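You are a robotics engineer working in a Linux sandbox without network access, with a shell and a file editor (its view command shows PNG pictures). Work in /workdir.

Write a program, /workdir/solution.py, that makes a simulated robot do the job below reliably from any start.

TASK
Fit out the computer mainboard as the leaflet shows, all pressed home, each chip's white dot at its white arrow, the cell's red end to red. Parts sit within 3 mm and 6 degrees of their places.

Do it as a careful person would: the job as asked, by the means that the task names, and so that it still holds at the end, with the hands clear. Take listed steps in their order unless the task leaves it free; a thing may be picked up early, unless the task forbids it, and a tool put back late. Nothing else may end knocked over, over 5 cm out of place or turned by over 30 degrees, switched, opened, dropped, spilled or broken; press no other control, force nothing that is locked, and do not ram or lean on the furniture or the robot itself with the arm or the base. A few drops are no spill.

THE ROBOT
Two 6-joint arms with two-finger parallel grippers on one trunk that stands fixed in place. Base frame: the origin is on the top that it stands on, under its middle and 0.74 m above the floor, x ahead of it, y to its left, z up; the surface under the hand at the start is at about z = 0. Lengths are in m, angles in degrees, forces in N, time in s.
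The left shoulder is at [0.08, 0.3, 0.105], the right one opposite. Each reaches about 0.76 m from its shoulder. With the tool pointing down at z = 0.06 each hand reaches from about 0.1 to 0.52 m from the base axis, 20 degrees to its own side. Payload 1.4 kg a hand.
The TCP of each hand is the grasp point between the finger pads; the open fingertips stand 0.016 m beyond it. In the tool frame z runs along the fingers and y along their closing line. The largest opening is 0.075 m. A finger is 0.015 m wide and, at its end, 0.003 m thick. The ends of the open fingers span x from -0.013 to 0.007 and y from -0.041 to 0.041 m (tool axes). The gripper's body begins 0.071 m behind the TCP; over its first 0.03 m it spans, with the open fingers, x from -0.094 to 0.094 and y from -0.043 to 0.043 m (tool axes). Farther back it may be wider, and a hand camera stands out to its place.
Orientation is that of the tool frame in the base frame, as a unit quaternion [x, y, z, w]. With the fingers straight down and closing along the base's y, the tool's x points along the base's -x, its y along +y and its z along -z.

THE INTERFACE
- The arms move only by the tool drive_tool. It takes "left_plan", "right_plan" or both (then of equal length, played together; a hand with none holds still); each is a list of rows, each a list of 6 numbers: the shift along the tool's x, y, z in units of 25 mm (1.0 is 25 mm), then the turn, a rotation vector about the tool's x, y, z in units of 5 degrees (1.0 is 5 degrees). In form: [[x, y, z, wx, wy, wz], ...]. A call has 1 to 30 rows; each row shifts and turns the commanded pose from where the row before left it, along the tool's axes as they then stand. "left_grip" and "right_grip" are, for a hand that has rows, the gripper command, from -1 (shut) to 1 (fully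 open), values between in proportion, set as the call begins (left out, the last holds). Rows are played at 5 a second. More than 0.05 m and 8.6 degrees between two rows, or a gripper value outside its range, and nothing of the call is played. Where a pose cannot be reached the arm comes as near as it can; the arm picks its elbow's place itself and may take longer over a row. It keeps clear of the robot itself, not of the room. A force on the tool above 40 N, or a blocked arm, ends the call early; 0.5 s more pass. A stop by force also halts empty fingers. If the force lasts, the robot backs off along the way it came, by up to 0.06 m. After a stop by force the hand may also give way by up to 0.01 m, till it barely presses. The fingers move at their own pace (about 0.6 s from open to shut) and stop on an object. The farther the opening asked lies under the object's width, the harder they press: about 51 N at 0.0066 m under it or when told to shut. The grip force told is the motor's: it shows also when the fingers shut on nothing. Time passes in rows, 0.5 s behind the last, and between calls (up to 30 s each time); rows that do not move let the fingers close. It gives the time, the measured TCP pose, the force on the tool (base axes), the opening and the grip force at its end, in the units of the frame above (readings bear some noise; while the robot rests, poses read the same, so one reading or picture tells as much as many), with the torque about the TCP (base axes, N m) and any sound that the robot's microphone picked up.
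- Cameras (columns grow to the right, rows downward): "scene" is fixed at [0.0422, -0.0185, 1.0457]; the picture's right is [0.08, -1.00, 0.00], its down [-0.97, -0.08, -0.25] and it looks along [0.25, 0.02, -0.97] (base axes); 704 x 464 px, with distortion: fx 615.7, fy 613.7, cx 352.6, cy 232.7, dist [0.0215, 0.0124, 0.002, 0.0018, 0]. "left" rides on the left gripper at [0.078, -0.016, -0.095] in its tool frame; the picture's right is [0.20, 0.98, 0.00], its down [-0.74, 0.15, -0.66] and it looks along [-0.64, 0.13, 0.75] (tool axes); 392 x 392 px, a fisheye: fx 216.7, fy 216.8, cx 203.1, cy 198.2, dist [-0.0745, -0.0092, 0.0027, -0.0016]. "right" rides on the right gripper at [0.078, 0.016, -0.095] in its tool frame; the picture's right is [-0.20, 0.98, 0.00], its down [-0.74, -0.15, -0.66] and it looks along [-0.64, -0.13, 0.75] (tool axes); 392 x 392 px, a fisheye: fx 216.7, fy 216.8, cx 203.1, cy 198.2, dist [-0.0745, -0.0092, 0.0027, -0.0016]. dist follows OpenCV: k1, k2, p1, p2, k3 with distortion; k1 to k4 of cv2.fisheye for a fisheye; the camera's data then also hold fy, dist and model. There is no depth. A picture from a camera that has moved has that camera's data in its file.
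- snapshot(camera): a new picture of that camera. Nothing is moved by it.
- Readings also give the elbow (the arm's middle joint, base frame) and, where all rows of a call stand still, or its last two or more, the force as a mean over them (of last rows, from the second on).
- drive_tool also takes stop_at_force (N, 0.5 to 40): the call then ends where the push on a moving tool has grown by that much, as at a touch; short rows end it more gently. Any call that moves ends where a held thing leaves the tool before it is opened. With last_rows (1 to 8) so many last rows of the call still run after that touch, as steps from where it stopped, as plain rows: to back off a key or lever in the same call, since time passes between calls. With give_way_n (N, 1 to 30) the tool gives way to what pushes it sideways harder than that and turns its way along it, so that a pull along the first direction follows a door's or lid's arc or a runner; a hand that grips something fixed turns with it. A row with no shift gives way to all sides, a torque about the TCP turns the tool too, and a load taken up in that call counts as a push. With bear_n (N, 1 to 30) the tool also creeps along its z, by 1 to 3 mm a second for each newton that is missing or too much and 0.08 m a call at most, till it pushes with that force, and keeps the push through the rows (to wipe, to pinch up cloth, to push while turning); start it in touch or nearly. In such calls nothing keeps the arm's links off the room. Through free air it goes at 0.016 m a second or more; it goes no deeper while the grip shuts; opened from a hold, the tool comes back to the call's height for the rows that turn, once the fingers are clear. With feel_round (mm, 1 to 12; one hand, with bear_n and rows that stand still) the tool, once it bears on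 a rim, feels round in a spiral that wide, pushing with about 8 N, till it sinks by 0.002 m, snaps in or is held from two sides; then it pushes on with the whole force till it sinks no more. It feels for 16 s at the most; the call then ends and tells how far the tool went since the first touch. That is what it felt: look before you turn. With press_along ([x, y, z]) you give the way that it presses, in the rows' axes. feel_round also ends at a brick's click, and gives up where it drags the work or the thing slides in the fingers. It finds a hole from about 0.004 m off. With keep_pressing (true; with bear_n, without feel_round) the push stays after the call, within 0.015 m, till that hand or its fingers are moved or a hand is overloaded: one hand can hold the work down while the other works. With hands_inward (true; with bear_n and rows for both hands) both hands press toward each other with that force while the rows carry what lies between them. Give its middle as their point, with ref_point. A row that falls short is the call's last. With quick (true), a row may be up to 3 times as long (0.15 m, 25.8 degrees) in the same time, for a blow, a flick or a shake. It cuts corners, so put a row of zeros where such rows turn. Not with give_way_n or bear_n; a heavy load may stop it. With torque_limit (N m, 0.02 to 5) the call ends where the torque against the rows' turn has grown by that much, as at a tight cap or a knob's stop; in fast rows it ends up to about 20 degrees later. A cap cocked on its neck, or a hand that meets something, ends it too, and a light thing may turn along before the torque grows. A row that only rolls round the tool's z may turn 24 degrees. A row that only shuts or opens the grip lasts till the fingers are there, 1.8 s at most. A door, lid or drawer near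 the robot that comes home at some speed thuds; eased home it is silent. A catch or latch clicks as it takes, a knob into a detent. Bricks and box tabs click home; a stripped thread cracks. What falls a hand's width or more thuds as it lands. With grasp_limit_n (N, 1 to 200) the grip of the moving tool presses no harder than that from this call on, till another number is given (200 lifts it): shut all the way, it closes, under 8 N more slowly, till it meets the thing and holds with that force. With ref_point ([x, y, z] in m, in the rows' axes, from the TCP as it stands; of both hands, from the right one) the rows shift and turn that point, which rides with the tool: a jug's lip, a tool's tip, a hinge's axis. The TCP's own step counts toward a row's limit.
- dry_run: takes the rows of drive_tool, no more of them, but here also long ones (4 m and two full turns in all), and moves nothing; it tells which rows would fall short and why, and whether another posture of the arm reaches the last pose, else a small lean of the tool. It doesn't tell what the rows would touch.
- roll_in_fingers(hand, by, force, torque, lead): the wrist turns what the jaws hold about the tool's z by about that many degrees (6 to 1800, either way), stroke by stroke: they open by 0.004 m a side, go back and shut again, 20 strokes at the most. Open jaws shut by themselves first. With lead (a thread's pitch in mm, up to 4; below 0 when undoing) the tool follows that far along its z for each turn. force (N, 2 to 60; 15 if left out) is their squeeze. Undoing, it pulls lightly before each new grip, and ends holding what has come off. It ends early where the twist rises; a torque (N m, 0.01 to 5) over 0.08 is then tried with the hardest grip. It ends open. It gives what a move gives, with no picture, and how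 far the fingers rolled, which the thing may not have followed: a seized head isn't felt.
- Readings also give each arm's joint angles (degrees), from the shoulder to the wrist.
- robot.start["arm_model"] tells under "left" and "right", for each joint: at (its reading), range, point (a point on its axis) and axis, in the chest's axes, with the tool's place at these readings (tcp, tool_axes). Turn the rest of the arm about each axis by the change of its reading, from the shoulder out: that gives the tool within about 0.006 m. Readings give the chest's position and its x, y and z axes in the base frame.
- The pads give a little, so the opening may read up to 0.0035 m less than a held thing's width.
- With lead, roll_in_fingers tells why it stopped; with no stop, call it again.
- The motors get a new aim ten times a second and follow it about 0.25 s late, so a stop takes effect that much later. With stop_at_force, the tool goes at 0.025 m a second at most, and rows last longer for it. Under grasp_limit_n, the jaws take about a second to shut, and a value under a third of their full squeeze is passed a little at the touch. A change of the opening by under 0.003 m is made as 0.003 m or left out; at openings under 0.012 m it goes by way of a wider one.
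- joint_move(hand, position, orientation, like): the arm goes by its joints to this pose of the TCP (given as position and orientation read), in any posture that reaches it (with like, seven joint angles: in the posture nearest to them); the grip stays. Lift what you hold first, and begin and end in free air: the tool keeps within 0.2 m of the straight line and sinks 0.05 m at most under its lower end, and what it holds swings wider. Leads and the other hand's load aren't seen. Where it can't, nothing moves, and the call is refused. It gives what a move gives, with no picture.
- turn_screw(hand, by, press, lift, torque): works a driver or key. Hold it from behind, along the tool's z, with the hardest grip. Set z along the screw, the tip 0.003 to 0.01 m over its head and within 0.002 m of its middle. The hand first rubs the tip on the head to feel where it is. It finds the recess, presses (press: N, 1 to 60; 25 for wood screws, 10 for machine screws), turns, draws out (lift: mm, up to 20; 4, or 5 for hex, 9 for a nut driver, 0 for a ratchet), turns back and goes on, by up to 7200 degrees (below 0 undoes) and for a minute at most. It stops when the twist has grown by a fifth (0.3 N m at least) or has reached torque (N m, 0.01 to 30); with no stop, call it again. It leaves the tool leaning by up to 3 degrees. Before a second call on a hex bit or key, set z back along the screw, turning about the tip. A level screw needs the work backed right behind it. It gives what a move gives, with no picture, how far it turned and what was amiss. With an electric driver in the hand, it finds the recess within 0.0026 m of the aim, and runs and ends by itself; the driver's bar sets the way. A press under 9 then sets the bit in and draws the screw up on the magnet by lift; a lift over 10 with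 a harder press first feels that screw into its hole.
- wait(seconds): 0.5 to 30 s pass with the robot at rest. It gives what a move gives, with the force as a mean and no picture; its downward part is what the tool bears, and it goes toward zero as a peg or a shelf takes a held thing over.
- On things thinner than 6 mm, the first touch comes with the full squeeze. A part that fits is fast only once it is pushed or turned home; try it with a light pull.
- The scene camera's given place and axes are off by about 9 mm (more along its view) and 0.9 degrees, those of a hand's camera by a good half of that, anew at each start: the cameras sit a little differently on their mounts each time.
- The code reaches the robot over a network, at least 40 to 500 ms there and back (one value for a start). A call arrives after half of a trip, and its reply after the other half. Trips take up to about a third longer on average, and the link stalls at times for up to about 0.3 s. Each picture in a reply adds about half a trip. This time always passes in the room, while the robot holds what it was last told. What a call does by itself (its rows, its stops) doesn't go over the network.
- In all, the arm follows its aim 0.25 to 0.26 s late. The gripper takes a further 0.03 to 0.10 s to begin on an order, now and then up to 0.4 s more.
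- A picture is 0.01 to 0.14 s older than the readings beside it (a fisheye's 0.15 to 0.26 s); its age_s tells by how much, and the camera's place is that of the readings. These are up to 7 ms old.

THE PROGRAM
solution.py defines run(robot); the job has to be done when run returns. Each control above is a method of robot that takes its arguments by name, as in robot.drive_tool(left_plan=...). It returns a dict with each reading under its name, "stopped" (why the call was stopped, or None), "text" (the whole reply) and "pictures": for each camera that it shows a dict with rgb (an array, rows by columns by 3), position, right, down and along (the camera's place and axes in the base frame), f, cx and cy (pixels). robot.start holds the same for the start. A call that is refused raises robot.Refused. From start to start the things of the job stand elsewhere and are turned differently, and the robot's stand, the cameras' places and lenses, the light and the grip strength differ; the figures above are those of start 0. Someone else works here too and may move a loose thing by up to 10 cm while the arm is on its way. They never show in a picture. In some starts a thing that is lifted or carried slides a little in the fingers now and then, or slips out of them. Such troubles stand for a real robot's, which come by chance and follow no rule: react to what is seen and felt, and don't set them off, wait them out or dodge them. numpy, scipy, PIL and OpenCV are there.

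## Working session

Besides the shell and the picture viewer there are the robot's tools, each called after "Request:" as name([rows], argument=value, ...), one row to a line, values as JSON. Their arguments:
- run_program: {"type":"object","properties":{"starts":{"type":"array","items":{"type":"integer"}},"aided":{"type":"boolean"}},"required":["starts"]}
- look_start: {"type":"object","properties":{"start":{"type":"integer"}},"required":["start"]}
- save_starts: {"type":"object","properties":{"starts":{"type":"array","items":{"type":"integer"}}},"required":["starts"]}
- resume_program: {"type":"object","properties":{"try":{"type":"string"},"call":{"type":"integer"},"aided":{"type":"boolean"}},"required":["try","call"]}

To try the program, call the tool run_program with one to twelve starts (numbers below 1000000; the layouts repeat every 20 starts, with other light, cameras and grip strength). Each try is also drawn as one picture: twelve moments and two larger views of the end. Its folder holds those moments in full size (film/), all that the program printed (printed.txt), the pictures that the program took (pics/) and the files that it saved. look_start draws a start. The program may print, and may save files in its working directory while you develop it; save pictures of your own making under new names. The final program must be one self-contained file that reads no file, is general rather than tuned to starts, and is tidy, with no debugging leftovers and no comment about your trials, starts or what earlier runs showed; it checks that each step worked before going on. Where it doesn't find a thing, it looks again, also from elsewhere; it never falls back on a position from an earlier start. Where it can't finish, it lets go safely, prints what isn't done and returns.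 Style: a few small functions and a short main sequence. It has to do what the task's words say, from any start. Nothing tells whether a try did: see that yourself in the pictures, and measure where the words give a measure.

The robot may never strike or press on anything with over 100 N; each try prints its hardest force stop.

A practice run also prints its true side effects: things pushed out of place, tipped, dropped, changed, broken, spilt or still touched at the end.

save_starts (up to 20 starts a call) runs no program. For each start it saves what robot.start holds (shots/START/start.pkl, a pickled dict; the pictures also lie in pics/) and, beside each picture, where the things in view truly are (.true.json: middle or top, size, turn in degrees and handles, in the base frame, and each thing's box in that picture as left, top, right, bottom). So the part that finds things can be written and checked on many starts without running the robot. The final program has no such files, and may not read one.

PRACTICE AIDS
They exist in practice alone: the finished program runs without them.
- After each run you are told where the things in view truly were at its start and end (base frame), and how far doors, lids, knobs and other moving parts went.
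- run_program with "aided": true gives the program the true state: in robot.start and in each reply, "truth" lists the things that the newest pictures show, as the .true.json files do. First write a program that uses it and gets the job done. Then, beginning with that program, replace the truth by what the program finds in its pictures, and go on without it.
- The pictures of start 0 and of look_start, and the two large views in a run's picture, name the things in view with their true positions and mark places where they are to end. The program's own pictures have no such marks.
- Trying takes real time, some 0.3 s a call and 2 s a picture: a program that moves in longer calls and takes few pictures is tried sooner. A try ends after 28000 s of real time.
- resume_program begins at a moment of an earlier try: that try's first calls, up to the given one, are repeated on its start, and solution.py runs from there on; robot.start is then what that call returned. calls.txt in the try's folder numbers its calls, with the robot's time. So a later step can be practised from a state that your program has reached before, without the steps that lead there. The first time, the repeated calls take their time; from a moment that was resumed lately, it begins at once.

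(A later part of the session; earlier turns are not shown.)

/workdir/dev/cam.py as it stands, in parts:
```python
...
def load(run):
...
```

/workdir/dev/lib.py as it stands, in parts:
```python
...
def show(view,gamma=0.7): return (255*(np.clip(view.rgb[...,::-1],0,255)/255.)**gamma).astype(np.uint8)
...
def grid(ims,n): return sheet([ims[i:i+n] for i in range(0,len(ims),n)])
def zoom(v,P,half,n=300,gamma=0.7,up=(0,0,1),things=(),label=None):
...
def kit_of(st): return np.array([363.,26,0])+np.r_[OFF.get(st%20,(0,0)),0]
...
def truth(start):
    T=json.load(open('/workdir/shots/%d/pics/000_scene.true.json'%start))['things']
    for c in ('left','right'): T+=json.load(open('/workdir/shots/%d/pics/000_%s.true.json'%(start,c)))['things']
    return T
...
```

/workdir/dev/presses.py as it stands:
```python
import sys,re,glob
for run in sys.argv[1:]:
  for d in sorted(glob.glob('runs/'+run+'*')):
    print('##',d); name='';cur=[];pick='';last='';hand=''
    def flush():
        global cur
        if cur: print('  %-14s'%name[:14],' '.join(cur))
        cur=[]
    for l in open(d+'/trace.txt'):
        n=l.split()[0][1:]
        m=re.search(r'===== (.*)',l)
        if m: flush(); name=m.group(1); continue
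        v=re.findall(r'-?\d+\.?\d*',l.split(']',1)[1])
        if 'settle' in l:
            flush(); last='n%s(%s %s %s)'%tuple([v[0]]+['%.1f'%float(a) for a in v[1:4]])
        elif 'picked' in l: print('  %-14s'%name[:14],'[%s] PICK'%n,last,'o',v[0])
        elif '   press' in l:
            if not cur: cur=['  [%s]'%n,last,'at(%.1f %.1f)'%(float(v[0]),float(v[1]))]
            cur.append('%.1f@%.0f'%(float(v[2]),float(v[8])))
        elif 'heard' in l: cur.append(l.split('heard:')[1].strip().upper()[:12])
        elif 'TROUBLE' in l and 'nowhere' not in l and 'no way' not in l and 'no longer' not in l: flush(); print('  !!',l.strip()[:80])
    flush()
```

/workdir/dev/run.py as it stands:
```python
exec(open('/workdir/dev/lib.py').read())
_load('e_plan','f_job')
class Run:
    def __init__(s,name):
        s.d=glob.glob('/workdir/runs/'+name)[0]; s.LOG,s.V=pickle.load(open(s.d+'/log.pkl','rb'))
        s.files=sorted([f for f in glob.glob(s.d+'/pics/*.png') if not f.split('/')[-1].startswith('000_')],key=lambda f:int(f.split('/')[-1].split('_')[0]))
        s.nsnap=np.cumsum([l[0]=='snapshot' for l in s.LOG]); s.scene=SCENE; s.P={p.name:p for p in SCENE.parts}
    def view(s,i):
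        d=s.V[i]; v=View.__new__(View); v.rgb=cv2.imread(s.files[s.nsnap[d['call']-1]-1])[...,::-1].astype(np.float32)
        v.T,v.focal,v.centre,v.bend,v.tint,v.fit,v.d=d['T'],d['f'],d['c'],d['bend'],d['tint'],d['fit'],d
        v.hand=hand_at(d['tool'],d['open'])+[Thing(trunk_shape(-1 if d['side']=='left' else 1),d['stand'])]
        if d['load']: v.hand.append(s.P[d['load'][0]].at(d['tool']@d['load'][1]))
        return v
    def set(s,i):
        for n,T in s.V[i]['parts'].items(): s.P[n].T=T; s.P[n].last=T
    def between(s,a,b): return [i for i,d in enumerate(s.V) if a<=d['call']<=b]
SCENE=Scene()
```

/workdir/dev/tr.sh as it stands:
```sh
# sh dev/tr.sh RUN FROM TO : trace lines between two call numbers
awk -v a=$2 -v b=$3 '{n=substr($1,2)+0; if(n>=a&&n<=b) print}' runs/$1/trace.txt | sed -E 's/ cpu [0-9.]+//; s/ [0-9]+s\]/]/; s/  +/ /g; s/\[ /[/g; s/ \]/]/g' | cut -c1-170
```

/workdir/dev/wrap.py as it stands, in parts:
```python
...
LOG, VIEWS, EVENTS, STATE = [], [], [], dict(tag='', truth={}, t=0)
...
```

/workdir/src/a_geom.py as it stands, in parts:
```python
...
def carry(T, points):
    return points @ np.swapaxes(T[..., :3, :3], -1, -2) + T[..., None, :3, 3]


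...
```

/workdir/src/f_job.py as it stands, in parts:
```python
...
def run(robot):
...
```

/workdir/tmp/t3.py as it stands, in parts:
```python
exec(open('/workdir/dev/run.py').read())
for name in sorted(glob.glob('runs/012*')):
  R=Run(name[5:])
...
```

```bash
cd /workdir && python dev/presses.py 008 | grep -E "##|proc|video|system|letters|sound|port|clock|!!" | grep -v PICK | grep -v -E "heat|modul|lies" | cut -c1-140 | head -64
```

```text
## runs/008_start0
  processor        [55] n4(-0.3 -0.2 -0.7) at(-0.0 0.0) 3.9@0 0.9@8 -0.4@16 SNAP -3.8@23 0.6@1
  video chip       [84] n6(0.2 -0.2 1.0) at(-0.1 -0.3) 0.3@2 -1.1@9 -2.7@16 SNAP -5.0@24 -1.2@-1
  clock crystal    [115] n9(0.3 0.4 -0.5) at(0.3 -0.1) 1.8@2 0.2@9 SNAP -2.1@16 1.0@3
  system chip      [141] n1(-0.1 -0.4 0.5) at(-0.1 0.5) 3.4@1 0.5@7 -0.8@16 SNAP -4.5@23 -0.4@2
  letters chip     [176] n8(0.3 -0.4 1.1) at(-0.2 -0.2) 1.7@-1 -0.4@8 SNAP -2.6@15 -0.7@1
  sound chip       [200] n2(0.0 -0.1 -1.0) at(-0.0 -0.2) 1.2@1 -0.1@8 -1.5@16 SNAP -3.8@24 -0.3@1
  right port chi   [231] n6(-0.1 0.1 0.2) at(1.2 -1.2) 5.8@0 0.4@9 -0.8@17 SNAP -2.7@23 0.0@0
  left port chip   [260] n2(0.1 -0.1 0.4) at(-0.3 -0.4) 1.7@0 0.0@11 -0.7@18 -5.5@23 1.2@5
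  left port chip   [278] n7(-0.3 0.0 -0.3) at(0.2 -0.5) 4.2@2 0.2@9 -0.5@17 -5.0@22 1.0@5
  left port chip   [294] n5(-0.1 -0.0 0.4) at(0.8 -0.6) 3.7@1 2.7@10 1.7@17 -3.1@25 3.2@4
  left port chip   [305] n1(0.3 -0.1 0.7) at(-0.8 -0.3) 3.2@2 2.4@12 1.4@19 -3.6@26 2.9@4
  left port chip   [323] n9(-0.1 0.1 0.1) at(1.3 -1.5) 3.4@1 2.3@9 1.5@18 -3.6@25 3.0@3
  left port chip   [335] n2(-0.2 0.1 -1.0) at(-0.4 1.7) 1.4@-0 -0.0@9 -0.5@16 -5.4@23 0.6@4
  !! [348 487s] TROUBLE it does not snap in
  left port chip   [374] n2(0.3 0.1 -0.6) at(0.2 -0.2) 2.6@1 1.2@8 -0.2@17 SNAP -5.6@22 0.5@4
  !! [1678 2813s] TROUBLE it does not snap in
  !! [1869 3085s] TROUBLE the right arm was stopped (None)
  !! [1871 3088s] TROUBLE the right arm was stopped (None)
  !! [1873 3091s] TROUBLE the right arm was stopped (None)
  !! [1875 3094s] TROUBLE the right arm was stopped (None)
  !! [1877 3097s] TROUBLE the right arm was stopped (None)
  !! [3063 5241s] TROUBLE the right arm was stopped (None)
  !! [3065 5244s] TROUBLE the right arm was stopped (None)
  !! [3067 5247s] TROUBLE the right arm was stopped (None)
  !! [3069 5250s] TROUBLE the right arm was stopped (None)
  !! [3071 5254s] TROUBLE the right arm was stopped (None)
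## runs/008_start2
  processor        [60] n6(-0.3 -0.4 -0.1) at(-0.1 0.1) 0.9@2 -0.5@10 SNAP -2.6@15 0.2@3
  video chip       [90] n4(-0.1 0.2 -1.1) at(0.7 -0.1) 5.3@-1 0.1@7 -1.6@15 SNAP -5.5@23 0.4@2
  clock crystal    [122] n9(0.8 0.7 -1.9) at(0.2 0.8) 4.0@-2 -0.4@7 SNAP -2.6@14 POP 1.2@-2
  system chip      [151] n9(1.1 -0.6 1.1) at(0.1 0.3) 2.5@0 0.2@9 SNAP -1.9@16 -0.1@0
  letters chip     [187] n9(-0.3 -0.8 0.9) at(0.1 -0.5) 1.4@3 -0.4@7 -2.4@17 -4.5@26 -0.1@1
  letters chip     [207] n9(-0.1 0.2 -2.8) at(0.2 0.9) 1.9@-1 -0.1@7 -1.1@15 -3.4@23 -0.0@-2 SNAP
  letters chip   POP
  letters chip     [225] n7(-0.1 0.2 0.3) at(1.1 -1.0) 5.0@1 -1.4@7 -2.6@16 -4.7@24 -1.0@1
  letters chip     [245] n9(-0.6 0.3 -0.2) at(0.6 -0.3) 4.1@-0 2.5@10 1.2@17 -0.4@25 3.5@1
  letters chip     [265] n9(-0.2 -1.5 1.5) at(-0.0 -0.8) 0.9@-0 -0.4@11 -2.2@18 -4.9@26 0.1@3 SNAP
  letters chip     [285] n9(0.2 1.1 -6.2) at(-0.0 1.0) -0.2@-6 -1.6@3 -2.9@10 -4.2@18 -1.6@1 POP
  !! [297 426s] TROUBLE it does not snap in
  letters chip     [332] n9(0.0 0.2 -3.1) at(0.5 0.7) 3.1@-0 0.5@9 SNAP -1.7@16 0.6@1
  sound chip       [360] n6(0.2 0.1 -1.1) at(0.3 0.1) 1.1@2 -0.7@9 SNAP -2.9@16 -0.1@-1
  right port chi   [388] n5(0.2 -0.4 -0.0) at(-0.1 -0.1) 2.7@0 -0.3@9 -1.4@14 -2.6@24 0.5@2
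  right port chi   [403] n4(0.1 0.1 0.3) at(0.6 0.6) 2.3@1 -2.9@10 -4.3@15 SNAP -6.0@24 -3.1@2
  left port chip   [438] n9(-0.5 -0.6 0.2) at(-0.0 -2.4) 5.5@1 2.1@8 1.5@16 SNAP -3.0@24 -0.2@-2
  !! [1773 3196s] TROUBLE it does not snap in
  !! [1922 3413s] TROUBLE it does not snap in
## runs/008_start4
  processor        [64] n9(0.5 -0.0 1.9) at(0.5 0.0) 2.5@1 0.6@9 -0.9@18 SNAP -5.1@25 0.5@1
  video chip       [93] n7(-0.1 -0.0 -1.1) at(-0.1 0.1) 1.4@1 -0.3@10 -1.7@16 SNAP -5.0@25 -0.3@1
  clock crystal    [115] n0(-0.3 -0.3 0.7) at(-1.1 0.1) 1.2@-2 -0.6@8 SNAP -2.5@15 0.5@-0
  system chip      [136] n1(0.1 0.2 0.8) at(-0.1 0.0) 1.3@3 -0.1@11 SNAP -2.1@17 0.0@1
  !! [143 247s] TROUBLE it is not in its place
  letters chip     [209] n0(-0.2 0.3 0.3) at(1.3 -0.3) 5.5@2 -0.3@8 -1.7@14 SNAP -3.8@24 -0.5@1
  sound chip       [233] n1(-0.1 -0.1 1.2) at(0.2 -0.1) 1.4@1 -0.5@9 -1.9@16 SNAP -4.0@23 -0.6@2
  right port chi   [260] n6(-0.3 0.1 0.3) at(0.5 -0.1) 2.9@1 -0.1@10 -1.5@17 -2.4@24 1.9@-1
  right port chi   [278] n9(0.6 -0.2 0.7) at(-0.3 -0.2) 3.8@-0 -0.0@8 -1.3@16 -2.5@24 2.1@-0
  right port chi   [293] n5(-0.2 0.1 -1.0) at(-0.8 0.0) 2.5@-0 -0.3@8 -1.6@16 -2.7@24 1.4@1
  right port chi   [310] n6(0.1 -0.2 0.2) at(0.7 -0.4) 3.1@1 0.3@9 -1.1@16 -2.5@24 1.9@-0
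  right port chi   [321] n1(-0.3 -0.2 -0.6) at(-0.9 0.6) 2.5@2 1.2@9 -0.2@17 -1.4@25 1.9@-1
  right port chi   [340] n9(-0.1 0.3 -1.0) at(1.2 -1.1) 4.4@0 1.7@7 -0.4@16 -1.6@23 2.7@1
  !! [358 619s] TROUBLE it does not snap in
  left port chip   [408] n1(0.3 -0.1 0.2) at(-0.2 0.2) 0.8@2 -0.4@10 SNAP -2.7@17 -0.5@-2
  !! [1610 3196s] TROUBLE it does not snap in
```

```bash
cd /workdir && cat > tmp/t4.py <<'EOF'
exec(open('/workdir/dev/run.py').read())
import re,collections
class Rb: pass
data=[]; texts=collections.Counter()
for name in sorted(glob.glob('runs/012*'))+sorted(glob.glob('runs/01[01]*'))+sorted(glob.glob('runs/009*')):
    name=name[5:]
    try: LOG=pickle.load(open('runs/'+name+'/log.pkl','rb'))[0]
    except Exception as e: print(name,e); continue
    n=0
    for l in LOG:
        if l[0]=='dry_run':
            n+=1; texts[re.sub(r'[\d.-]+','#',re.sub(r'(\d+ \([^)]*\)[,;]? ?)+',lambda m:'<'+'|'.join(sorted(set(re.sub(r'[\d.]+','#',x) for x in re.findall(r'\(([^)]*)\)',m.group(0)))))+'>',l[2]['text']))[:330]]+=1; last=l
            if '24 (' in l[2]['text']: bad=l
    print(name,n)
for t,c in texts.most_common(8): print(c,t)
print(bad[2].keys(),bad[2]['text'][:900])
EOF
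python tmp/t4.py; grep -c pop runs/012*/trace.txt; sh dev/tr.sh 012_start5 600 1100 | grep -E "PLAN|TEXT|inspect" | head -12 | cut -c1-250
```

```text
012_start0 296
012_start1 310
012_start12 68
012_start13 60
012_start2 46
012_start3 47
012_start5 112
012_start7 247
010_start2 [Errno 2] No such file or directory: 'runs/010_start2/log.pkl'
011_start0 [Errno 2] No such file or directory: 'runs/011_start0/log.pkl'
009_start2 [Errno 2] No such file or directory: 'runs/009_start2/log.pkl'
1130 every row is in reach
15 right hand would fall short: row #, #, #, #, #, #, #, #, #, #, #, #, #, <row #: the arm would meet the robot's body; short by # m and # degrees; no clear posture reaches the last pose from here; it does with the tool turned by [##, #, #] degrees about the base axes>
12 right hand would fall short: row #, #, #, #, #, #, #, #, #, #, #, #, <row #: the arm would meet the robot's body; short by # m and # degrees; no clear posture reaches the last pose from here; it does with the tool turned by [##, #, ##] degrees about the base axes>
7 left hand would fall short: row <row #: the arm would meet the robot's body; short by # m and # degrees; no clear posture reaches the last pose from here; it does with the tool turned by [##, #, #] degrees about the base axes>
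7 right hand would fall short: row #, #, #, #, #, #, #, #, #, #, #, #, <row #: the arm would meet the robot's body; short by # m and # degrees; no clear posture reaches the last pose from here; it does with the tool turned by [##, #, #] degrees about the base axes>
2 right hand would fall short: row #, #, #, #, #, #, #, #, #, #, #, #, #, <row #: the arm would meet the robot's body; short by # m and # degrees; another posture of the arm reaches the last pose>
2 right hand would fall short: row #, #, #, #, #, #, #, #, #, #, #, <row #: the arm would meet the robot's body; short by # m and # degrees; another posture of the arm reaches the last pose>
1 left hand would fall short: row #, #, <row #: the arm would meet the robot's body; short by # m and # degrees; no clear posture reaches the last pose from here; it does with the tool turned by [##, ##, #] degrees about the base axes>
dict_keys(['stopped', 'text', 'right hand would fall short', 'truth']) right hand would fall short: row 12, 13, 14, 15, 16, 17, 18, 19, 20, 21, 22, 23, 24 (row 12: the arm would meet the robot's body; short by 0.004 m and 9.0 degrees; another posture of the arm reaches the last pose)
runs/012_start0/trace.txt:0
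runs/012_start1/trace.txt:0
runs/012_start12/trace.txt:0
runs/012_start13/trace.txt:0
runs/012_start2/trace.txt:0
runs/012_start3/trace.txt:0
runs/012_start5/trace.txt:0
runs/012_start7/trace.txt:0
[608] inspect False 0.54/109 
[647] PLAN memory module 4 right from (-119.5 -255.7 35.0 yaw -0 tilt 4) to (-66.0 -95.0 49.0 yaw -0 tilt 0) w 4 slant 4/0 yaw 90 tip -10.0
[667] inspect False 0.54/114 
[677] inspect False 0.37/35 
[685] inspect False 0.38/109 
[695] inspect False 0.00/0 
[721] PLAN fuse right from (118.3 -320.9 27.3 yaw -0 tilt 0) to (-50.0 -23.0 35.0 yaw -0 tilt 0) w 5 slant 0/0 yaw 90 tip -3.0
[746] TEXT heard: snap
[751] PLAN cell right from (114.7 -235.5 26.9 yaw -0 tilt 0) to (52.1 -68.1 38.2 yaw -0 tilt 0) w 24 slant 0/0 yaw -0 tip 2.8
[788] TEXT heard: snap
[798] inspect True 0.72/820 (-5.4 -365.1 23.0 yaw -152 tilt 11)
[799] PLAN modulator right from (-4.2 -364.4 35.5 yaw -152 tilt 11) to (54.2 -119.3 51.6 yaw -0 tilt 0) w 43 slant 19/8 yaw -0 tip -12.5
```

```bash
cd /workdir && sh dev/tr.sh 012_start5 820 1100 | grep -E "PLAN|TEXT|inspect|TROUBLE|look|settle" | head -24 | cut -c1-330; grep -A3 -m1 "out of reach" runs/012_start5/calls.txt | cut -c1-400; python - <<'EOF'
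import pickle
LOG,V=pickle.load(open('/workdir/runs/012_start5/log.pkl','rb'))
n=0
for i,l in enumerate(LOG):
    if l[0]=='drive_tool' and 'out of reach' in l[2]['text']:
        print(i,len(l[1].get('right_plan',[])),l[2]['right_joint angles'],l[2]['right_position'],[x for x in l[2]['text'].split('\n') if 'reach' in x]); n+=1
        if n>3: break
for st,lo,hi in ((12,540,860),(1,1040,1050)):
  LOG,V=pickle.load(open('/workdir/runs/012_start%d/log.pkl'%st,'rb'))
  for i,l in enumerate(LOG):
    if l[0]=='drive_tool' and 'out of reach' in l[2]['text']:
        print(st,i,len(l[1].get('right_plan',[])),LOG[i-1][2].get('right_joint angles'),l[2]['right_joint angles'],l[2]['right_position'],[x for x in l[2]['text'].split('\n') if 'reach' in x])
print(pickle.load(open('/workdir/shots/5/start.pkl','rb'))['arm_model']['right']['range'])
EOF
```

```text
[820] settle n=3 [0.45 0.13 -1.47 -0.04 0.08 -0.12]
[821] look 220 r [52. -119. 63.] corr [0.1 -0.1 -0.3 0. 0. 0.] fit 0.70 
[822] settle n=1 [-0.16 -0.36 -0.06 -0.16 0.33 0.1]
[827] TEXT heard: snap
[831] look 221 r [53. -119. 84.] corr [0. 0.1 0.3 -0. -0.1 -0.1] fit 0.63 
[833] look 222 r [169. -240. 81.] corr [-1.6 0.1 -0.3 0.2 0.3 -0.] fit 0.76 
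[835] look 223 r [170. -243. 80.] corr [0.2 -0.1 0.2 -0. -0.1 0.] fit 0.70 
[837] look 224 r [179. -259. 85.] corr [0.3 0.3 -0.3 -0.1 -0.2 -0.2] fit 0.68 
[837] inspect False 0.24/61 
[839] look 225 r [156. -251. 111.] corr [-0.5 0.1 0.4 0.2 0.1 0.2] fit 0.77 
[841] look 226 r [166. -231. 73.] corr [0.3 -0.1 0.2 -0. -0.1 0.] fit 0.73 
[843] look 227 r [177. -234. 81.] corr [-0.1 -0.1 0.2 -0.1 -0. -0.] fit 0.69 
[845] look 228 r [186. -254. 83.] corr [0. -0.2 -0.8 -0.1 -0.2 -0.2] fit 0.63 
[845] inspect True 0.41/58 (193.1 -237.0 19.5 yaw 78 tilt 156)
[845] PLAN heat sink right from (196.7 -236.1 11.2 yaw 78 tilt 156) to (110.2 -160.1 14.0 yaw 169 tilt 180) w 57 slant 22/8 yaw -11 tip -11.0
[847] look 229 r [175. -236. 69.] corr [-0.1 -0.4 0.5 -0.1 -0.3 0.2] fit 0.34 
[848] TROUBLE it lies otherwise than it seemed
[850] look 230 r [194. -243. 85.] corr [0.1 -0. 0.1 0.1 -0. -0.2] fit 0.74 
[852] look 231 r [196. -240. 83.] corr [0.2 0.1 -0.1 -0.1 -0.1 0.1] fit 0.74 
[852] inspect False 0.00/0 
[854] look 232 r [181. -236. 107.] corr [-0.5 0.1 -0.1 0.1 0.1 -0.] fit 0.82 
[856] look 233 r [172. -227. 74.] corr [0.1 -0.2 -0.1 0. -0. 0.] fit 0.75 
[858] look 234 r [185. -228. 84.] corr [0.1 0.3 0.2 -0. -0. -0.] fit 0.66 
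[860] look 235 r [189. -240. 84.] corr [-0.1 0.1 0.1 -0. -0. -0.] fit 0.69 
903 30 [-82.7, -18.6, 0.0, 144.8, 59.4, 60.0, 66.0] [0.1939, -0.4158, 0.0637] ["right hand out of reach, approached as far as the arm can: row 26 (row 26: the arm would meet the robot's body; short by 0.001 m and 6.0 degrees)"]
914 7 [-86.3, -19.5, 0.0, 144.9, 62.5, 57.1, 66.5] [0.1918, -0.4144, 0.0735] ["right hand out of reach, approached as far as the arm can: row 3 (row 3: the arm would meet the robot's body; short by 0.005 m and 6.0 degrees)"]
925 6 [-89.0, -20.2, 0.0, 146.1, 63.2, 55.5, 67.3] [0.1895, -0.4139, 0.0749] ["right hand out of reach, approached as far as the arm can: row 3 (row 3: the arm would meet the robot's body; short by 0.011 m and 5.0 degrees)"]
948 6 [-90.7, -19.3, 0.0, 146.0, 64.4, 53.9, 67.0] [0.1895, -0.4142, 0.0783] ["right hand out of reach, approached as far as the arm can: row 2 (row 2: the arm would meet the robot's body; short by 0.003 m and 1.0 degrees)"]
1 1046 10 None [1.6, -26.5, 0.0, 122.3, 87.6, 91.1, -1.4] [0.154, -0.3016, 0.1389] ['right hand out of reach, approached as far as the arm can: row 1 (row 1: joint 4 at its end (1 is at the shoulder); short by 0.004 m and 1.0 degrees)']
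[[-148.0, 173.0], [-88.0, 118.0], [0.0, 0.0], [2.0, 175.0], [-88.0, 88.0], [2.0, 178.0], [-118.0, 118.0]]
```

```bash
cd /workdir && sh dev/tr.sh 012_start5 870 950 | grep -E "PLAN|TEXT|inspect|TROUBLE|settle|lying" | head -20 | cut -c1-170; cat > tmp/t3.py <<'EOF'
exec(open('/workdir/dev/run.py').read())
R=Run('012_start5'); ims=[]
for t in truth(5):
    if 'sink' in t['name']: print(t, kit_of(5)); break
print(R.V[R.between(36,50)[0]]['parts']['heat sink'])
for i in R.between(833,845)[:4]: ims.append(show(R.view(i)))
for i in R.between(880,903)[-4:]: ims.append(show(R.view(i)))
cv2.imwrite('tmp/m.png',grid(ims,4))
EOF
python tmp/t3.py
```

```text
[874] lying heat sink (105.5 -158.0 54.9 yaw -73 tilt 123) q 0.00
[874] inspect False 0.00/0 
[876] lying heat sink (0.8 -13.0 65.1 yaw -6 tilt 93) q 0.46
[882] lying heat sink (9.6 3.3 62.9 yaw 81 tilt 126) q -0.21
[882] inspect False 0.00/0 
[884] lying heat sink (-123.2 -221.4 45.0 yaw -145 tilt 98) q 0.23
[886] lying heat sink (-76.6 -468.9 29.1 yaw -118 tilt 97) q 0.19
[888] lying heat sink (-46.3 18.1 50.2 yaw -178 tilt 114) q 0.14
[890] lying heat sink (-180.8 -335.8 16.5 yaw -165 tilt 94) q 0.61
[899] lying heat sink (-176.0 -334.2 11.7 yaw -163 tilt 94) q 0.68
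[899] inspect True 0.75/209 (-175.7 -335.8 8.7 yaw -164 tilt 95)
[903] PLAN heat sink right from (-184.3 -338.3 8.0 yaw -164 tilt 95) to (-108.7 -62.2 32.9 yaw 3 tilt 24) w 57 slant 31/40 yaw 3 tip -14.6
[904] TEXT right hand out of reach, approached as far as the arm can: row 26 (row 26: the arm would meet the robot's body; short by 0.001 m and 6.0 degrees)
[905] TROUBLE the right arm was stopped (out of reach)
[914] PLAN heat sink right from (-184.3 -338.3 8.0 yaw -164 tilt 95) to (5.5 -194.7 32.9 yaw -76 tilt 24) w 57 slant 39/32 yaw -76 tip -14.3
[915] TEXT right hand out of reach, approached as far as the arm can: row 3 (row 3: the arm would meet the robot's body; short by 0.005 m and 6.0 degrees)
[916] TROUBLE the right arm was stopped (out of reach)
[925] PLAN heat sink right from (-184.3 -338.3 8.0 yaw -164 tilt 95) to (33.5 -210.5 32.9 yaw 55 tilt 24) w 57 slant 35/36 yaw 55 tip -14.7
[926] TEXT right hand out of reach, approached as far as the arm can: row 3 (row 3: the arm would meet the robot's body; short by 0.011 m and 5.0 degrees)
[927] TROUBLE the right arm was stopped (out of reach)
{'name': 'heat sink', 'centre': [0.187, -0.409, 0.01], 'size': [0.057, 0.019, 0.018], 'yaw': -74.0, 'tilt': 90, 'foot_top_z': [0.0, 0.019], 'box': [453, 157, 467, 185]} [363. -74.   0.]
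None
```

View /workdir/tmp/m.png

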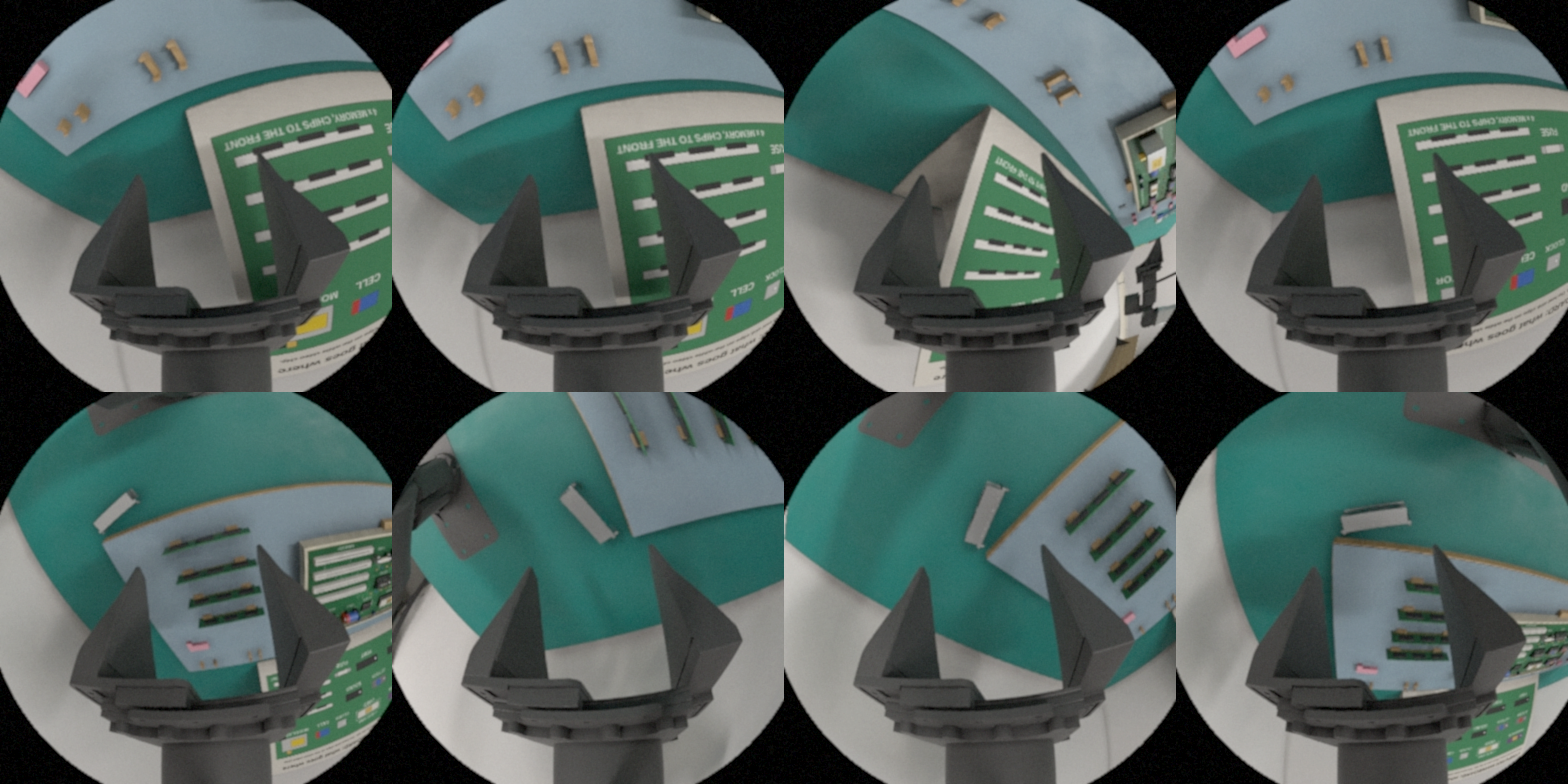

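```bash
cd /workdir && python - <<'EOF'
import pickle
LOG,V=pickle.load(open('/workdir/runs/012_start1/log.pkl','rb'))
seen=set()
for i,l in enumerate(LOG):
    if l[2].get('stopped') and l[2]['stopped'][:60] not in seen: seen.add(l[2]['stopped'][:60]); print(i,l[2]['stopped'])
EOF
grep -m3 "lying heat" runs/012_start5/trace.txt | cut -c1-120;  sh dev/tr.sh 012_start12 520 700 | grep -v -E "look|dot" | cut -c1-130 | head -90
```

```text
237 stopped in row 1 (left hand): the force on the tool passed its limit at 40 N (the readings are from after the stop); the commanded pose is now the measured one
827 stopped in row 15 (right hand): the arm was blocked (hand on something outside); the commanded pose is now the measured one
[36 54s]   lying heat sink (184.6 -243.3 19.9 yaw -98 tilt 137) q 0.72 cpu 1.1
[837 1311s]   lying heat sink (192.7 -237.8 18.7 yaw -105 tilt 135) q 0.63 cpu 0.3
[839 1315s]   lying heat sink (192.0 -234.2 16.2 yaw -99 tilt 140) q 0.67 cpu 0.1
[520] quality fuse [0.22]
[520] ===== cell
[520] PLAN cell right from (114.7 -235.5 26.9 yaw -0 tilt 0) to (52.1 -68.1 38.2 yaw -0 tilt 0) w 24 slant 4/4 yaw -0 tip 2.8
[522] recheck [0.02 0.09 -0. 0. 0. 0.04] ['0.62/21', '0.65/24'] q [0.51]
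[524] recheck [0. 0.01 -0. -0. -0. 0.1] ['0.67/26', '0.68/27'] q [0.52]
[525] settle n=1 [-0.66 0.38 -1.04 0.07 0.1 -0.04]
[533] settle n=8 [0.48 -0.77 -0.33 -0.04 -0.13 -0.14]
[535] picked o 23.8
[538] in hand [-2.56 -0.19 -1.35 0.02 -2.74 -0.05] ['0.17/6', '0.89/41'] o 23.8
[541] in hand [0.14 -0.11 0.02 0. 0.07 -0.01] ['0.79/34', '0.79/34'] o 23.8
[543] settle n=1 [0.23 -0.29 -0.14 0.05 0.14 0.03]
[544] settle n=1 [0.27 -0.54 0.06 0.04 -0.32 -0.08]
[546] TROUBLE out of the right arm's reach
[546] ===== cell
[552] lying cell (114.5 -235.6 27.5 yaw 0 tilt 57) q 0.52
[552] inspect True 0.58/88 (114.8 -234.7 25.2 yaw -1 tilt 1)
[552] PLAN cell right from (114.8 -234.7 25.2 yaw -1 tilt 1) to (52.1 -68.1 38.2 yaw -0 tilt 0) w 24 slant 4/4 yaw -0 tip 2.8
[554] recheck [0.8 -0.55 0.38 0.16 -0. 0.17] ['0.59/22', '0.57/24'] q [0.52]
[556] recheck [-0.1 0.02 0.06 0.4 -0. -0.15] ['0.65/28', '0.64/27'] q [0.55]
[557] settle n=1 [0.22 -0.22 0.47 0.01 -0.2 -0.14]
[558] settle n=1 [0.52 -0.21 -0.13 0.01 -0.2 -0.14]
[560] picked o 23.8
[563] in hand [-0.24 -0.15 -0.16 0.03 -0.08 -0.07] ['0.66/27', '0.79/33'] o 23.8
[566] settle n=3 [12.31 10.6 1.36 2.69 -3.08 0.08]
[567] in hand [-0.17 -0.05 -0.01 0.01 -0.03 -0.04] ['0.80/36', '0.90/37'] o 23.8
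[582] settle n=15 [5.98 6.75 3.36 1.6 -1.68 0.25]
[583] press [-11.78 -7.04 5.65 -1.3 2.21 0.02] F [-1.8 -1.8 -0.7] o 23.8
[584] press [-13.42 -11.21 -7.35 -3.02 3.35 0.24] F [-6.3 -4.9 4.2] o 23.8
[585] press [-13.18 -10.82 -9.28 -2.9 3.36 0.48] F [-3.3 -3. 12.2] o 23.8
[586] press [-12.88 -10.87 -11.82 -3.25 3.57 0.12] F [-3.8 -3.2 19.2] o 23.8
[587] press [-12.7 -10.66 -13.22 -3.25 3.57 0.01] F [-4.8 -3.7 24.1] o 23.8
[588] press [-14.84 -9.25 -5.46 -2.82 3.33 0.] F [-3.5 -3. -1.] o 23.8
[590] TROUBLE top press
[602] settle n=10 [9.56 6.42 3.79 1.91 -2.43 -0.08]
[603] press [-3.35 -4.27 -1.27 -0.89 1. -0.16] F [1. 1.1 0.1] o 0.0
[604] press [-7.42 -10.19 -10.67 -2.74 2.24 -0.35] F [-8. -7.4 1.4] o 0.0
[605] press [-5.35 -8.68 -12.81 -2.38 1.91 0.18] F [-7.6 -6.5 10.7] o 0.0
[606] press [-4.7 -8.47 -14.59 -2.5 1.91 0.06] F [0.4 0.2 19.8] o 0.0
[607] press [-5.9 -9.41 -17.2 -2.62 2.01 -0.17] F [1. 1.6 25.6] o 0.0
[608] press [-5.52 -8.45 -9.69 -2.15 1.68 -0.07] F [-2.9 -2. 0.] o 0.0
[609] TROUBLE top press
[611] kit (-12.9 -11.1 0.0 yaw -0 tilt 0) 0.48
[621] settle n=10 [-1.03 0.07 -1.86 -0.17 0.12 0.02]
[622] press [-0.51 0.14 2.31 -0.16 0.01 0.11] F [-1.1 -1.4 -0.2] o 0.0
[623] press [-0.35 0.24 -1.49 -0.15 0.01 0.05] F [-1.8 -1.2 6.5] o 0.0
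[624] press [-0.83 -0.06 -3.75 -0.41 0.24 -0.01] F [-2.6 -2.2 14.7] o 0.0
[625] press [-0.69 -0.29 -5.43 -0.53 0.24 -0.02] F [-1.9 -1.3 21.5] o 0.0
[626] press [-2.06 -1.32 -8.46 -0.75 0.58 -0.] F [-0. 0.4 28.1] o 0.0
[627] press [-0.2 0.81 -0.06 -0.07 -0.35 0.12] F [-1.7 -2.1 1.2] o 0.0
[629] TROUBLE it does not snap in
[629] ===== cell
[631] kit (9.2 1.7 0.0 yaw 0 tilt 0) 0.49
[635] lying cell (33.9 -73.5 35.2 yaw 1 tilt 178) q 0.50
[635] inspect True 0.56/83 (34.1 -74.6 34.3 yaw 1 tilt 2)
[635] PLAN cell left from (34.1 -74.6 34.3 yaw 1 tilt 2) to (52.1 -68.1 38.2 yaw -0 tilt 0) w 24 slant 8/8 yaw -0 tip 3.6
[638] recheck [1.49 0.09 0.45 0.05 0. -0.33] ['0.58/28', '0.64/30'] q [0.48]
[640] recheck [-1.07 0.02 -0.64 -0.13 -0. 0.01] ['0.69/41', '0.64/36'] q [0.47]
[641] settle n=1 [0.22 -0.11 1.17 0.09 0.07 -0.11]
[648] settle n=7 [-0.54 0.56 0.06 0.32 0.06 -0.05]
[650] picked o 23.8
[653] in hand [-1.11 0.05 -0.59 -0. -0.4 0.] ['0.62/32', '0.77/27'] o 23.8
[655] settle n=2 [0.1 0.46 -0.29 -0.05 0.07 0.13]
[656] in hand [-0.26 -0.03 -0.08 0. -0.12 0.02] ['0.71/35', '0.91/48'] o 23.8
[658] settle n=2 [0.41 0.25 -0.99 0.1 0.13 -0.14]
[659] press [0.3 -0.26 4.46 -0.27 -0.1 0.06] F [2.6 -2. 1.8] o 23.8
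[660] TEXT heard: snap
[660] press [0.72 0.23 -2.54 0.18 0.24 0.18] F [-0.8 -0. 7.8] o 23.8
[661] press [0.45 0.61 -3.6 0.42 0.47 0.1] F [-2.9 2.9 14.9] o 23.8
[662] press [0.64 -0.15 -1.17 -0.04 0.36 0.12] F [1. -0.3 1.1] o 23.8
[665] quality cell [0.51]
[665] ===== modulator
[672] lying modulator (-175.6 -129.9 9.5 yaw -78 tilt 13) q 0.69
[672] inspect True 0.74/829 (-175.3 -128.7 7.9 yaw -77 tilt 13)
[677] PLAN modulator right from (-175.3 -127.8 20.4 yaw -77 tilt 13) to (54.2 -119.3 51.6 yaw -0 tilt 0) w 28 slant 13/0 yaw 90 ti
[679] recheck [0.59 -0.28 -1.45 1.78 -0.28 0.89] ['0.49/153', '0.44/127'] q [0.66]
[681] recheck [1.04 0.68 -1.71 2.07 -1.15 -0.06] ['0.54/155', '0.53/143'] q [0.64]
[681] picked o 37.8
[682] TROUBLE it lies otherwise than it seemed
[682] ===== modulator
[688] lying modulator (-175.7 -130.4 9.8 yaw -76 tilt 11) q 0.70
[688] inspect True 0.69/761 (-175.6 -128.8 8.6 yaw -76 tilt 13)
[691] PLAN modulator right from (-175.7 -127.9 21.1 yaw -76 tilt 13) to (54.2 -119.3 51.6 yaw -0 tilt 0) w 28 slant 13/0 yaw 90 ti
[693] recheck [0.75 -0.15 -1.49 2.36 0.16 1.28] ['0.44/141', '0.42/122'] q [0.67]
[695] recheck [1.17 0.3 -2.14 2.15 -0.56 -1.48] ['0.54/157', '0.41/108'] q [0.65]
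[695] picked o 37.8
[696] TROUBLE it lies otherwise than it seemed
[696] ===== modulator
```

```bash
cd /workdir && python - <<'EOF'
import pickle,numpy as np
np.set_printoptions(precision=2,suppress=True,linewidth=170)
LOG,V=pickle.load(open('/workdir/runs/012_start12/log.pkl','rb'))
for i in list(range(541,546))+list(range(560,574)):
    l=LOG[i]
    if l[0]=='drive_tool': print(i,len(l[1]['right_plan']),np.array(l[1]['right_plan']).sum(0)*[25,25,25,5,5,5],l[2]['right_joint angles'],l[2]['right_position'],l[2]['right_ft_force'])
EOF
```

```text
541 3 [ 1.92 -3.17 25.96  0.01 -0.41  0.17] [18.5, 45.1, 0.0, 56.1, 72.6, 90.6, 17.7] [0.4768, -0.1479, 0.0592] [2.4, 0.7, 0.7]
542 3 [-0.64 -1.9   3.25 -0.17 -0.6   0.15] [18.2, 44.7, 0.0, 57.6, 71.1, 90.5, 17.4] [0.4781, -0.15, 0.0558] [2.8, 1.6, 0.0]
543 3 [ 0.75  0.21  3.95  0.04 -0.14  0.03] [18.3, 44.0, 0.0, 59.5, 69.3, 90.6, 17.5] [0.4779, -0.1494, 0.052] [3.2, 0.7, 0.4]
544 3 [0 0 0 0 0 0] [18.4, 44.0, 0.0, 59.6, 69.3, 90.6, 17.5] [0.4777, -0.1492, 0.0519] [0.7, 0.9, 0.2]
545 3 [ -2.72   2.69 -27.93   0.08   0.43  -0.33] [18.4, 43.9, 0.0, 51.9, 76.2, 90.5, 17.4] [0.4782, -0.1486, 0.0866] [-4.7, -0.5, -1.0]
560 10 [ 65.68 177.78  -8.98  -2.86   1.03  -0.63] [40.4, 54.4, 0.0, 30.1, 75.9, 91.8, 39.2] [0.4422, 0.0554, 0.1027] [-10.6, -10.1, -7.0]
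561 3 [ 1.79  0.28  7.66 -0.02  0.01 -0.12] [40.5, 55.9, 0.0, 32.5, 77.7, 91.8, 39.2] [0.4307, 0.0461, 0.0781] [6.5, 5.3, 0.2]
563 3 [ 7.36 -5.   -2.87  1.07  1.5   0.21] [40.5, 53.7, 0.0, 35.1, 78.5, 91.7, 39.6] [0.4222, 0.0399, 0.0842] [1.9, 0.4, -1.4]
564 3 [ 0.52 -0.18  3.89  0.31  0.37  0.07] [40.5, 53.5, 0.0, 34.9, 78.3, 91.7, 39.6] [0.4237, 0.0413, 0.0864] [-1.0, -1.8, -1.9]
565 3 [ 0.53 -0.31  2.8   0.26  0.28 -0.  ] [40.5, 54.0, 0.0, 35.2, 78.2, 91.7, 39.6] [0.4229, 0.0405, 0.081] [-3.9, -4.7, -3.8]
567 3 [ 1.94 -1.29  4.16  0.06  0.15 -0.02] [40.5, 53.2, 0.0, 38.4, 79.3, 91.7, 39.7] [0.4119, 0.0311, 0.0731] [3.4, 3.2, -0.1]
568 3 [-0.09  0.13 -1.05 -0.18 -0.02 -0.04] [40.5, 53.0, 0.0, 38.6, 79.1, 91.7, 39.7] [0.4122, 0.0311, 0.0736] [-2.1, -2.3, -3.4]
569 3 [-0.01  0.24 -1.07 -0.14 -0.06 -0.04] [40.5, 53.0, 0.0, 38.8, 79.3, 91.7, 39.7] [0.4111, 0.0306, 0.0732] [2.9, 1.4, -1.1]
570 3 [-0.78  0.6  -0.65 -0.2  -0.13 -0.04] [40.5, 52.8, 0.0, 38.4, 79.1, 91.7, 39.7] [0.4126, 0.0321, 0.0763] [-0.6, -0.8, -2.0]
571 3 [ 0.66 -0.68  1.22  0.15  0.24  0.03] [40.5, 52.9, 0.0, 38.9, 79.3, 91.7, 39.7] [0.4104, 0.0303, 0.0732] [2.5, 0.9, -0.4]
572 3 [-0.93  0.52 -0.63 -0.22 -0.13 -0.04] [40.4, 52.8, 0.0, 38.8, 79.2, 91.4, 39.6] [0.4114, 0.0308, 0.0747] [1.2, 1.9, -0.8]
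573 3 [-0.58  0.48  0.35  0.02 -0.15 -0.14] [40.4, 52.7, 0.0, 38.4, 79.0, 91.4, 39.6] [0.413, 0.0322, 0.0772] [-2.7, -3.1, -1.7]
```

```bash
cd /workdir && cat > tmp/t5.py <<'EOF'
import pickle,numpy as np,glob,re
rows=[]
for d in sorted(glob.glob('runs/012*')):
    LOG,V=pickle.load(open(d+'/log.pkl','rb'))
    for l in open(d+'/trace.txt'):
        m=re.match(r'\[(\d+) \d+s\]\s+settle n=(\d+) \[(.*)\]',l)
        if m and int(m[2])>0:
            c=LOG[int(m[1])-1]
            if c[0]!='drive_tool': continue
            side='left' if 'left_plan' in c[1] else 'right'; e=np.array(m[3].split(),float); j=c[2][side+'_joint angles']
            rows.append((j[3],int(m[2]),np.hypot(*e[:2]),abs(e[2]),j[4],side=='left',int(d.split('start')[1])))
r=np.array(rows)
for lo,hi in ((0,36),(36,40),(40,44),(44,48),(48,52),(52,56),(56,62),(62,70),(70,85),(85,100),(100,120),(120,150)):
    s=r[(r[:,0]>=lo)&(r[:,0]<hi)]
    if len(s): print(lo,hi,len(s),'n mean %.1f'%s[:,1].mean(),'n>=10: %.2f'%(s[:,1]>=10).mean(),'err med %.2f 90%% %.2f max %.1f'%(np.median(s[:,2]),np.percentile(s[:,2],90),s[:,2].max()),'z90 %.1f'%np.percentile(s[:,3],90))
print(r[r[:,2]>2.5].round(1))
EOF
python tmp/t5.py
```

```text
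0 36 4 n mean 7.8 n>=10: 0.50 err med 10.41 90% 14.83 max 16.2 z90 3.2
36 40 2 n mean 8.5 n>=10: 0.50 err med 4.76 90% 8.17 max 9.0 z90 3.1
40 44 15 n mean 4.3 n>=10: 0.13 err med 0.57 90% 2.54 max 4.6 z90 2.9
44 48 12 n mean 3.1 n>=10: 0.00 err med 0.51 90% 0.80 max 1.3 z90 1.0
48 52 12 n mean 3.7 n>=10: 0.17 err med 0.56 90% 1.12 max 1.3 z90 1.6
52 56 16 n mean 4.3 n>=10: 0.12 err med 0.58 90% 1.42 max 1.7 z90 1.1
56 62 17 n mean 3.6 n>=10: 0.12 err med 0.76 90% 1.17 max 1.3 z90 1.6
62 70 37 n mean 3.8 n>=10: 0.16 err med 0.63 90% 1.15 max 4.1 z90 1.6
70 85 86 n mean 3.4 n>=10: 0.12 err med 0.59 90% 1.22 max 7.7 z90 1.7
85 100 111 n mean 3.5 n>=10: 0.10 err med 0.60 90% 1.16 max 4.1 z90 1.5
100 120 151 n mean 2.9 n>=10: 0.07 err med 0.57 90% 1.03 max 9.4 z90 1.2
120 150 88 n mean 2.5 n>=10: 0.02 err med 0.65 90% 1.03 max 1.4 z90 1.2
[[ 41.1   3.    4.6   3.3  73.6   0.    1. ]
 [ 41.2  15.    3.2   4.   73.3   0.    1. ]
 [106.1  10.    9.4  97.4   3.2   0.    1. ]
 [ 35.2   3.   16.2   1.4  78.2   0.   12. ]
 [ 37.3  15.    9.    3.4  78.9   0.   12. ]
 [ 35.7  10.   11.5   3.8  78.1   0.   12. ]
 [ 27.8   3.    9.3   1.8  81.3   1.    5. ]
 [110.6   3.    4.6   0.4  52.6   1.    7. ]
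 [111.6  12.    4.    0.5  51.3   1.    7. ]
 [ 89.5   3.    4.1   3.6  61.2   1.    7. ]
 [ 89.5  15.    3.8   1.5  60.8   1.    7. ]
 [ 83.5  10.    7.1   1.4  68.2   1.    7. ]
 [ 77.7  10.    7.7   1.2  74.3   1.    7. ]
 [ 87.9   3.    3.1   0.3  58.6   1.    7. ]
 [ 88.8  12.    3.1   1.6  57.4   1.    7. ]
 [ 72.7   3.    3.6   4.9  67.5   1.    7. ]
 [ 66.7  10.    4.1   1.   73.7   1.    7. ]]
```

```bash
cd /workdir && for s in 2 5; do awk '/===== clock/{p=1} /===== system/{if(p)exit} p' runs/012_start$s/trace.txt | grep -E "PLAN|TROUBLE|inspect|lying|picked|recheck|in hand|dot" | sed -E 's/ cpu [0-9.]+//; s/ [0-9]+s\]/]/; s/  +/ /g' | cut -c1-150 | head -24; echo; done
```

```text
[102] PLAN clock crystal left from (-110.0 320.3 28.8 yaw -0 tilt 0) to (-56.6 183.2 22.0 yaw -117 tilt 0) w 12 slant 0/0 yaw -27 tip -3.0
[104] dot clock crystal 19.4
[104] recheck [ 2.54 3.21 0.01 0.01 0.01 -0.34] ['0.20/5', '0.56/14'] q [0.12]
[106] dot clock crystal 8.7
[106] recheck [ 1.12 -0.79 -0. 0. 0. -0.08] ['0.25/6', '0.40/6'] q [-0.1]
[114] picked o 10.6
[116] in hand [ 0.72 -0.09 0.44 0.01 0.12 -0.02] ['0.36/10', '0.33/9'] o 10.6
[129] lying clock crystal (-57.6 183.5 19.2 yaw 62 tilt 173) q 0.54
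[129] inspect False 0.00/0 
[131] lying clock crystal (-112.9 239.2 33.9 yaw -1 tilt 7) q 0.42
[137] lying clock crystal (-107.7 235.4 35.2 yaw 175 tilt 121) q 0.33
[137] dot clock crystal -7.2
[137] inspect True 0.46/16 (-108.8 236.2 35.1 yaw -4 tilt 121)
[140] PLAN clock crystal left from (-112.2 236.5 33.0 yaw -4 tilt 121) to (-104.1 173.7 20.2 yaw 22 tilt 90) w 18 slant 5/26 yaw 22 tip -1.8
[142] dot clock crystal -6.8
[142] recheck [ -1.71 0.24 -0.59 153.84 -9.54 92.93] ['0.92/11', '1.00/13'] q [0.25]
[142] picked o 44.5
[143] TROUBLE it lies otherwise than it seemed
[149] lying clock crystal (-112.0 234.5 39.5 yaw 25 tilt 107) q 0.29
[149] inspect False 0.27/6 
[151] lying clock crystal (-56.1 182.9 18.6 yaw 64 tilt 176) q 0.37
[157] lying clock crystal (-57.7 183.8 19.0 yaw 63 tilt 174) q 0.54
[157] inspect False 0.13/2 
[159] lying clock crystal (-57.2 182.8 19.7 yaw 58 tilt 168) q 0.29

[180] PLAN clock crystal left from (-110.0 320.3 28.8 yaw -0 tilt 0) to (-65.8 177.2 22.0 yaw -93 tilt 0) w 12 slant 0/0 yaw -3 tip -3.0
[183] dot clock crystal 13.9
[183] recheck [-2.8 3.26 0.01 -0.01 -0.01 0.37] ['0.17/4', '0.70/16'] q [0.16]
[185] dot clock crystal 6.8
[185] recheck [-0.03 -0.03 -0. 0. -0. 0. ] ['0.09/2', '0.48/11'] q [0.02]
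[189] picked o 9.7
[191] in hand [ 0. 0.15 -0.07 -0.01 -0. -0. ] ['0.34/11', '0.57/16'] o 9.7
[202] lying clock crystal (-71.1 177.4 18.2 yaw -96 tilt 1) q 0.49
[202] inspect True 0.61/50 (-71.1 177.7 18.6 yaw -96 tilt 1)
[202] PLAN clock crystal right from (-71.1 177.8 22.6 yaw -96 tilt 1) to (48.0 -30.0 37.0 yaw -0 tilt 0) w 12 slant 1/0 yaw -90 tip -3.0
[205] recheck [ 0.12 -0.05 -0.03 0.01 0.04 0. ] ['0.57/13', '0.45/10'] q [0.48]
[207] recheck [ 0.17 0.38 0. -0.03 0.1 0.04] ['0.68/15', '0.68/15'] q [0.41]
[213] picked o 10.8
[218] in hand [-0.01 -0.13 -0.06 -0. -0.02 -0.01] ['0.84/26', '0.48/14'] o 10.8
[220] in hand [ 0.1 -0.03 0.05 -0. 0.03 0. ] ['0.90/28', '0.52/15'] o 10.8
[231] TROUBLE top press
[241] TROUBLE top press
[257] TROUBLE it does not snap in
[263] lying clock crystal (54.3 -30.9 36.5 yaw -3 tilt 171) q 0.34
[263] dot clock crystal -20.9
[263] inspect True 0.57/8 (54.4 -30.6 36.7 yaw 177 tilt 171)
[263] PLAN clock crystal left from (53.8 -30.7 32.8 yaw 177 tilt 171) to (121.3 102.6 18.9 yaw -92 tilt 114) w 18 slant 24/34 yaw 88 tip -2.7
[266] dot clock crystal 8.9
[266] recheck [ 0.04 0.46 0.05 0.03 -0. 0.02] ['0.75/3', '1.00/4'] q [-0.1]
```

```bash
cd /workdir && cat > tmp/t3.py <<'EOF'
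exec(open('/workdir/dev/run.py').read())
ims=[]
R=Run('012_start2')
for i in R.between(104,129):
    v=R.view(i); R.set(i); p=R.P['clock crystal']; th=v.hand[-1] if v.d['load'] else p
    c=carry(th.T,p.middle[None])[0] if th.T is not None else (-57,183,19)
    ims.append(zoom(v,c,22,260,things=[th] if th.T is not None else [],label='s2 %d'%v.d['call']))
R=Run('012_start5')
for i in R.between(183,185)+R.between(202,207)+R.between(218,220)+R.between(232,234)+R.between(258,263):
    v=R.view(i); R.set(i); p=R.P['clock crystal']; th=v.hand[-1] if v.d['load'] else p
    c=carry(th.T,p.middle[None])[0] if th.T is not None else (48,-30,35)
    ims.append(zoom(v,c,22,260,things=[th] if th.T is not None else [],label='s5 %d'%v.d['call']))
cv2.imwrite('tmp/m.png',grid(ims,6))
EOF
python tmp/t3.py; sh dev/tr.sh 012_start5 220 240 | cut -c1-120
```

```text
[220] look 41 r [48. -31. 56.] corr [0. -0.2 -0.2 0.1 -0.1 -0.] fit 0.83 
[220] in hand [0.1 -0.03 0.05 -0. 0.03 0.] ['0.90/28', '0.52/15'] o 10.8
[223] settle n=3 [0.19 -0.52 -0.3 0.15 0.12 -0.47]
[224] press [2.33 -0.17 3.84 0.07 -0.62 -0.38] F [1.8 -0.3 1.7] o 10.8
[225] press [1.85 -1.47 1.91 -0.42 -0.63 -0.7] F [-0.7 -0.9 8.8] o 10.8
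[226] press [1.23 -1.95 0.35 -0.82 -0.38 -0.45] F [-0.3 -0.9 17.4] o 10.8
[227] press [-0.7 -3.81 -2.9 -1.31 0.11 -0.4] F [-0.7 0.2 24.] o 10.8
[228] press [-1.27 -4.32 -6.97 -1.55 0.35 -0.42] F [1. 0.5 28.6] o 10.8
[229] press [2.54 -0.68 2.5 -0.25 -1.11 -0.42] F [-0.7 -0.2 3.7] o 10.8
[231] TROUBLE top press
[233] look 42 r [49. -31. 65.] corr [0. 0.2 0.1 -0.1 0.1 0.1] fit 0.78 
[234] settle n=1 [-0.32 -0.36 0.38 -0.09 0.06 0.07]
[235] press [0.55 0.09 3.77 0.08 -0.27 0.03] F [0.3 -0.5 0.4] o 0.0
[236] press [-0.29 -1.3 0.01 -0.33 -0.02 0.09] F [1.1 0.5 9.4] o 0.0
[237] press [-0.98 -2.15 -1.36 -0.65 0.3 0.08] F [-0.9 -1. 17.] o 0.0
[238] press [-2.78 -3.59 -4.33 -1.06 0.87 0.01] F [-1.9 -0. 23.2] o 0.0
[239] press [-3.68 -4.12 -8.61 -1.3 1.27 0.05] F [-2.1 -0.7 27.2] o 0.0
[240] press [0.05 -0.09 1.27 -0.01 -0.02 0.16] F [2.2 1.2 4.2] o 0.0
```

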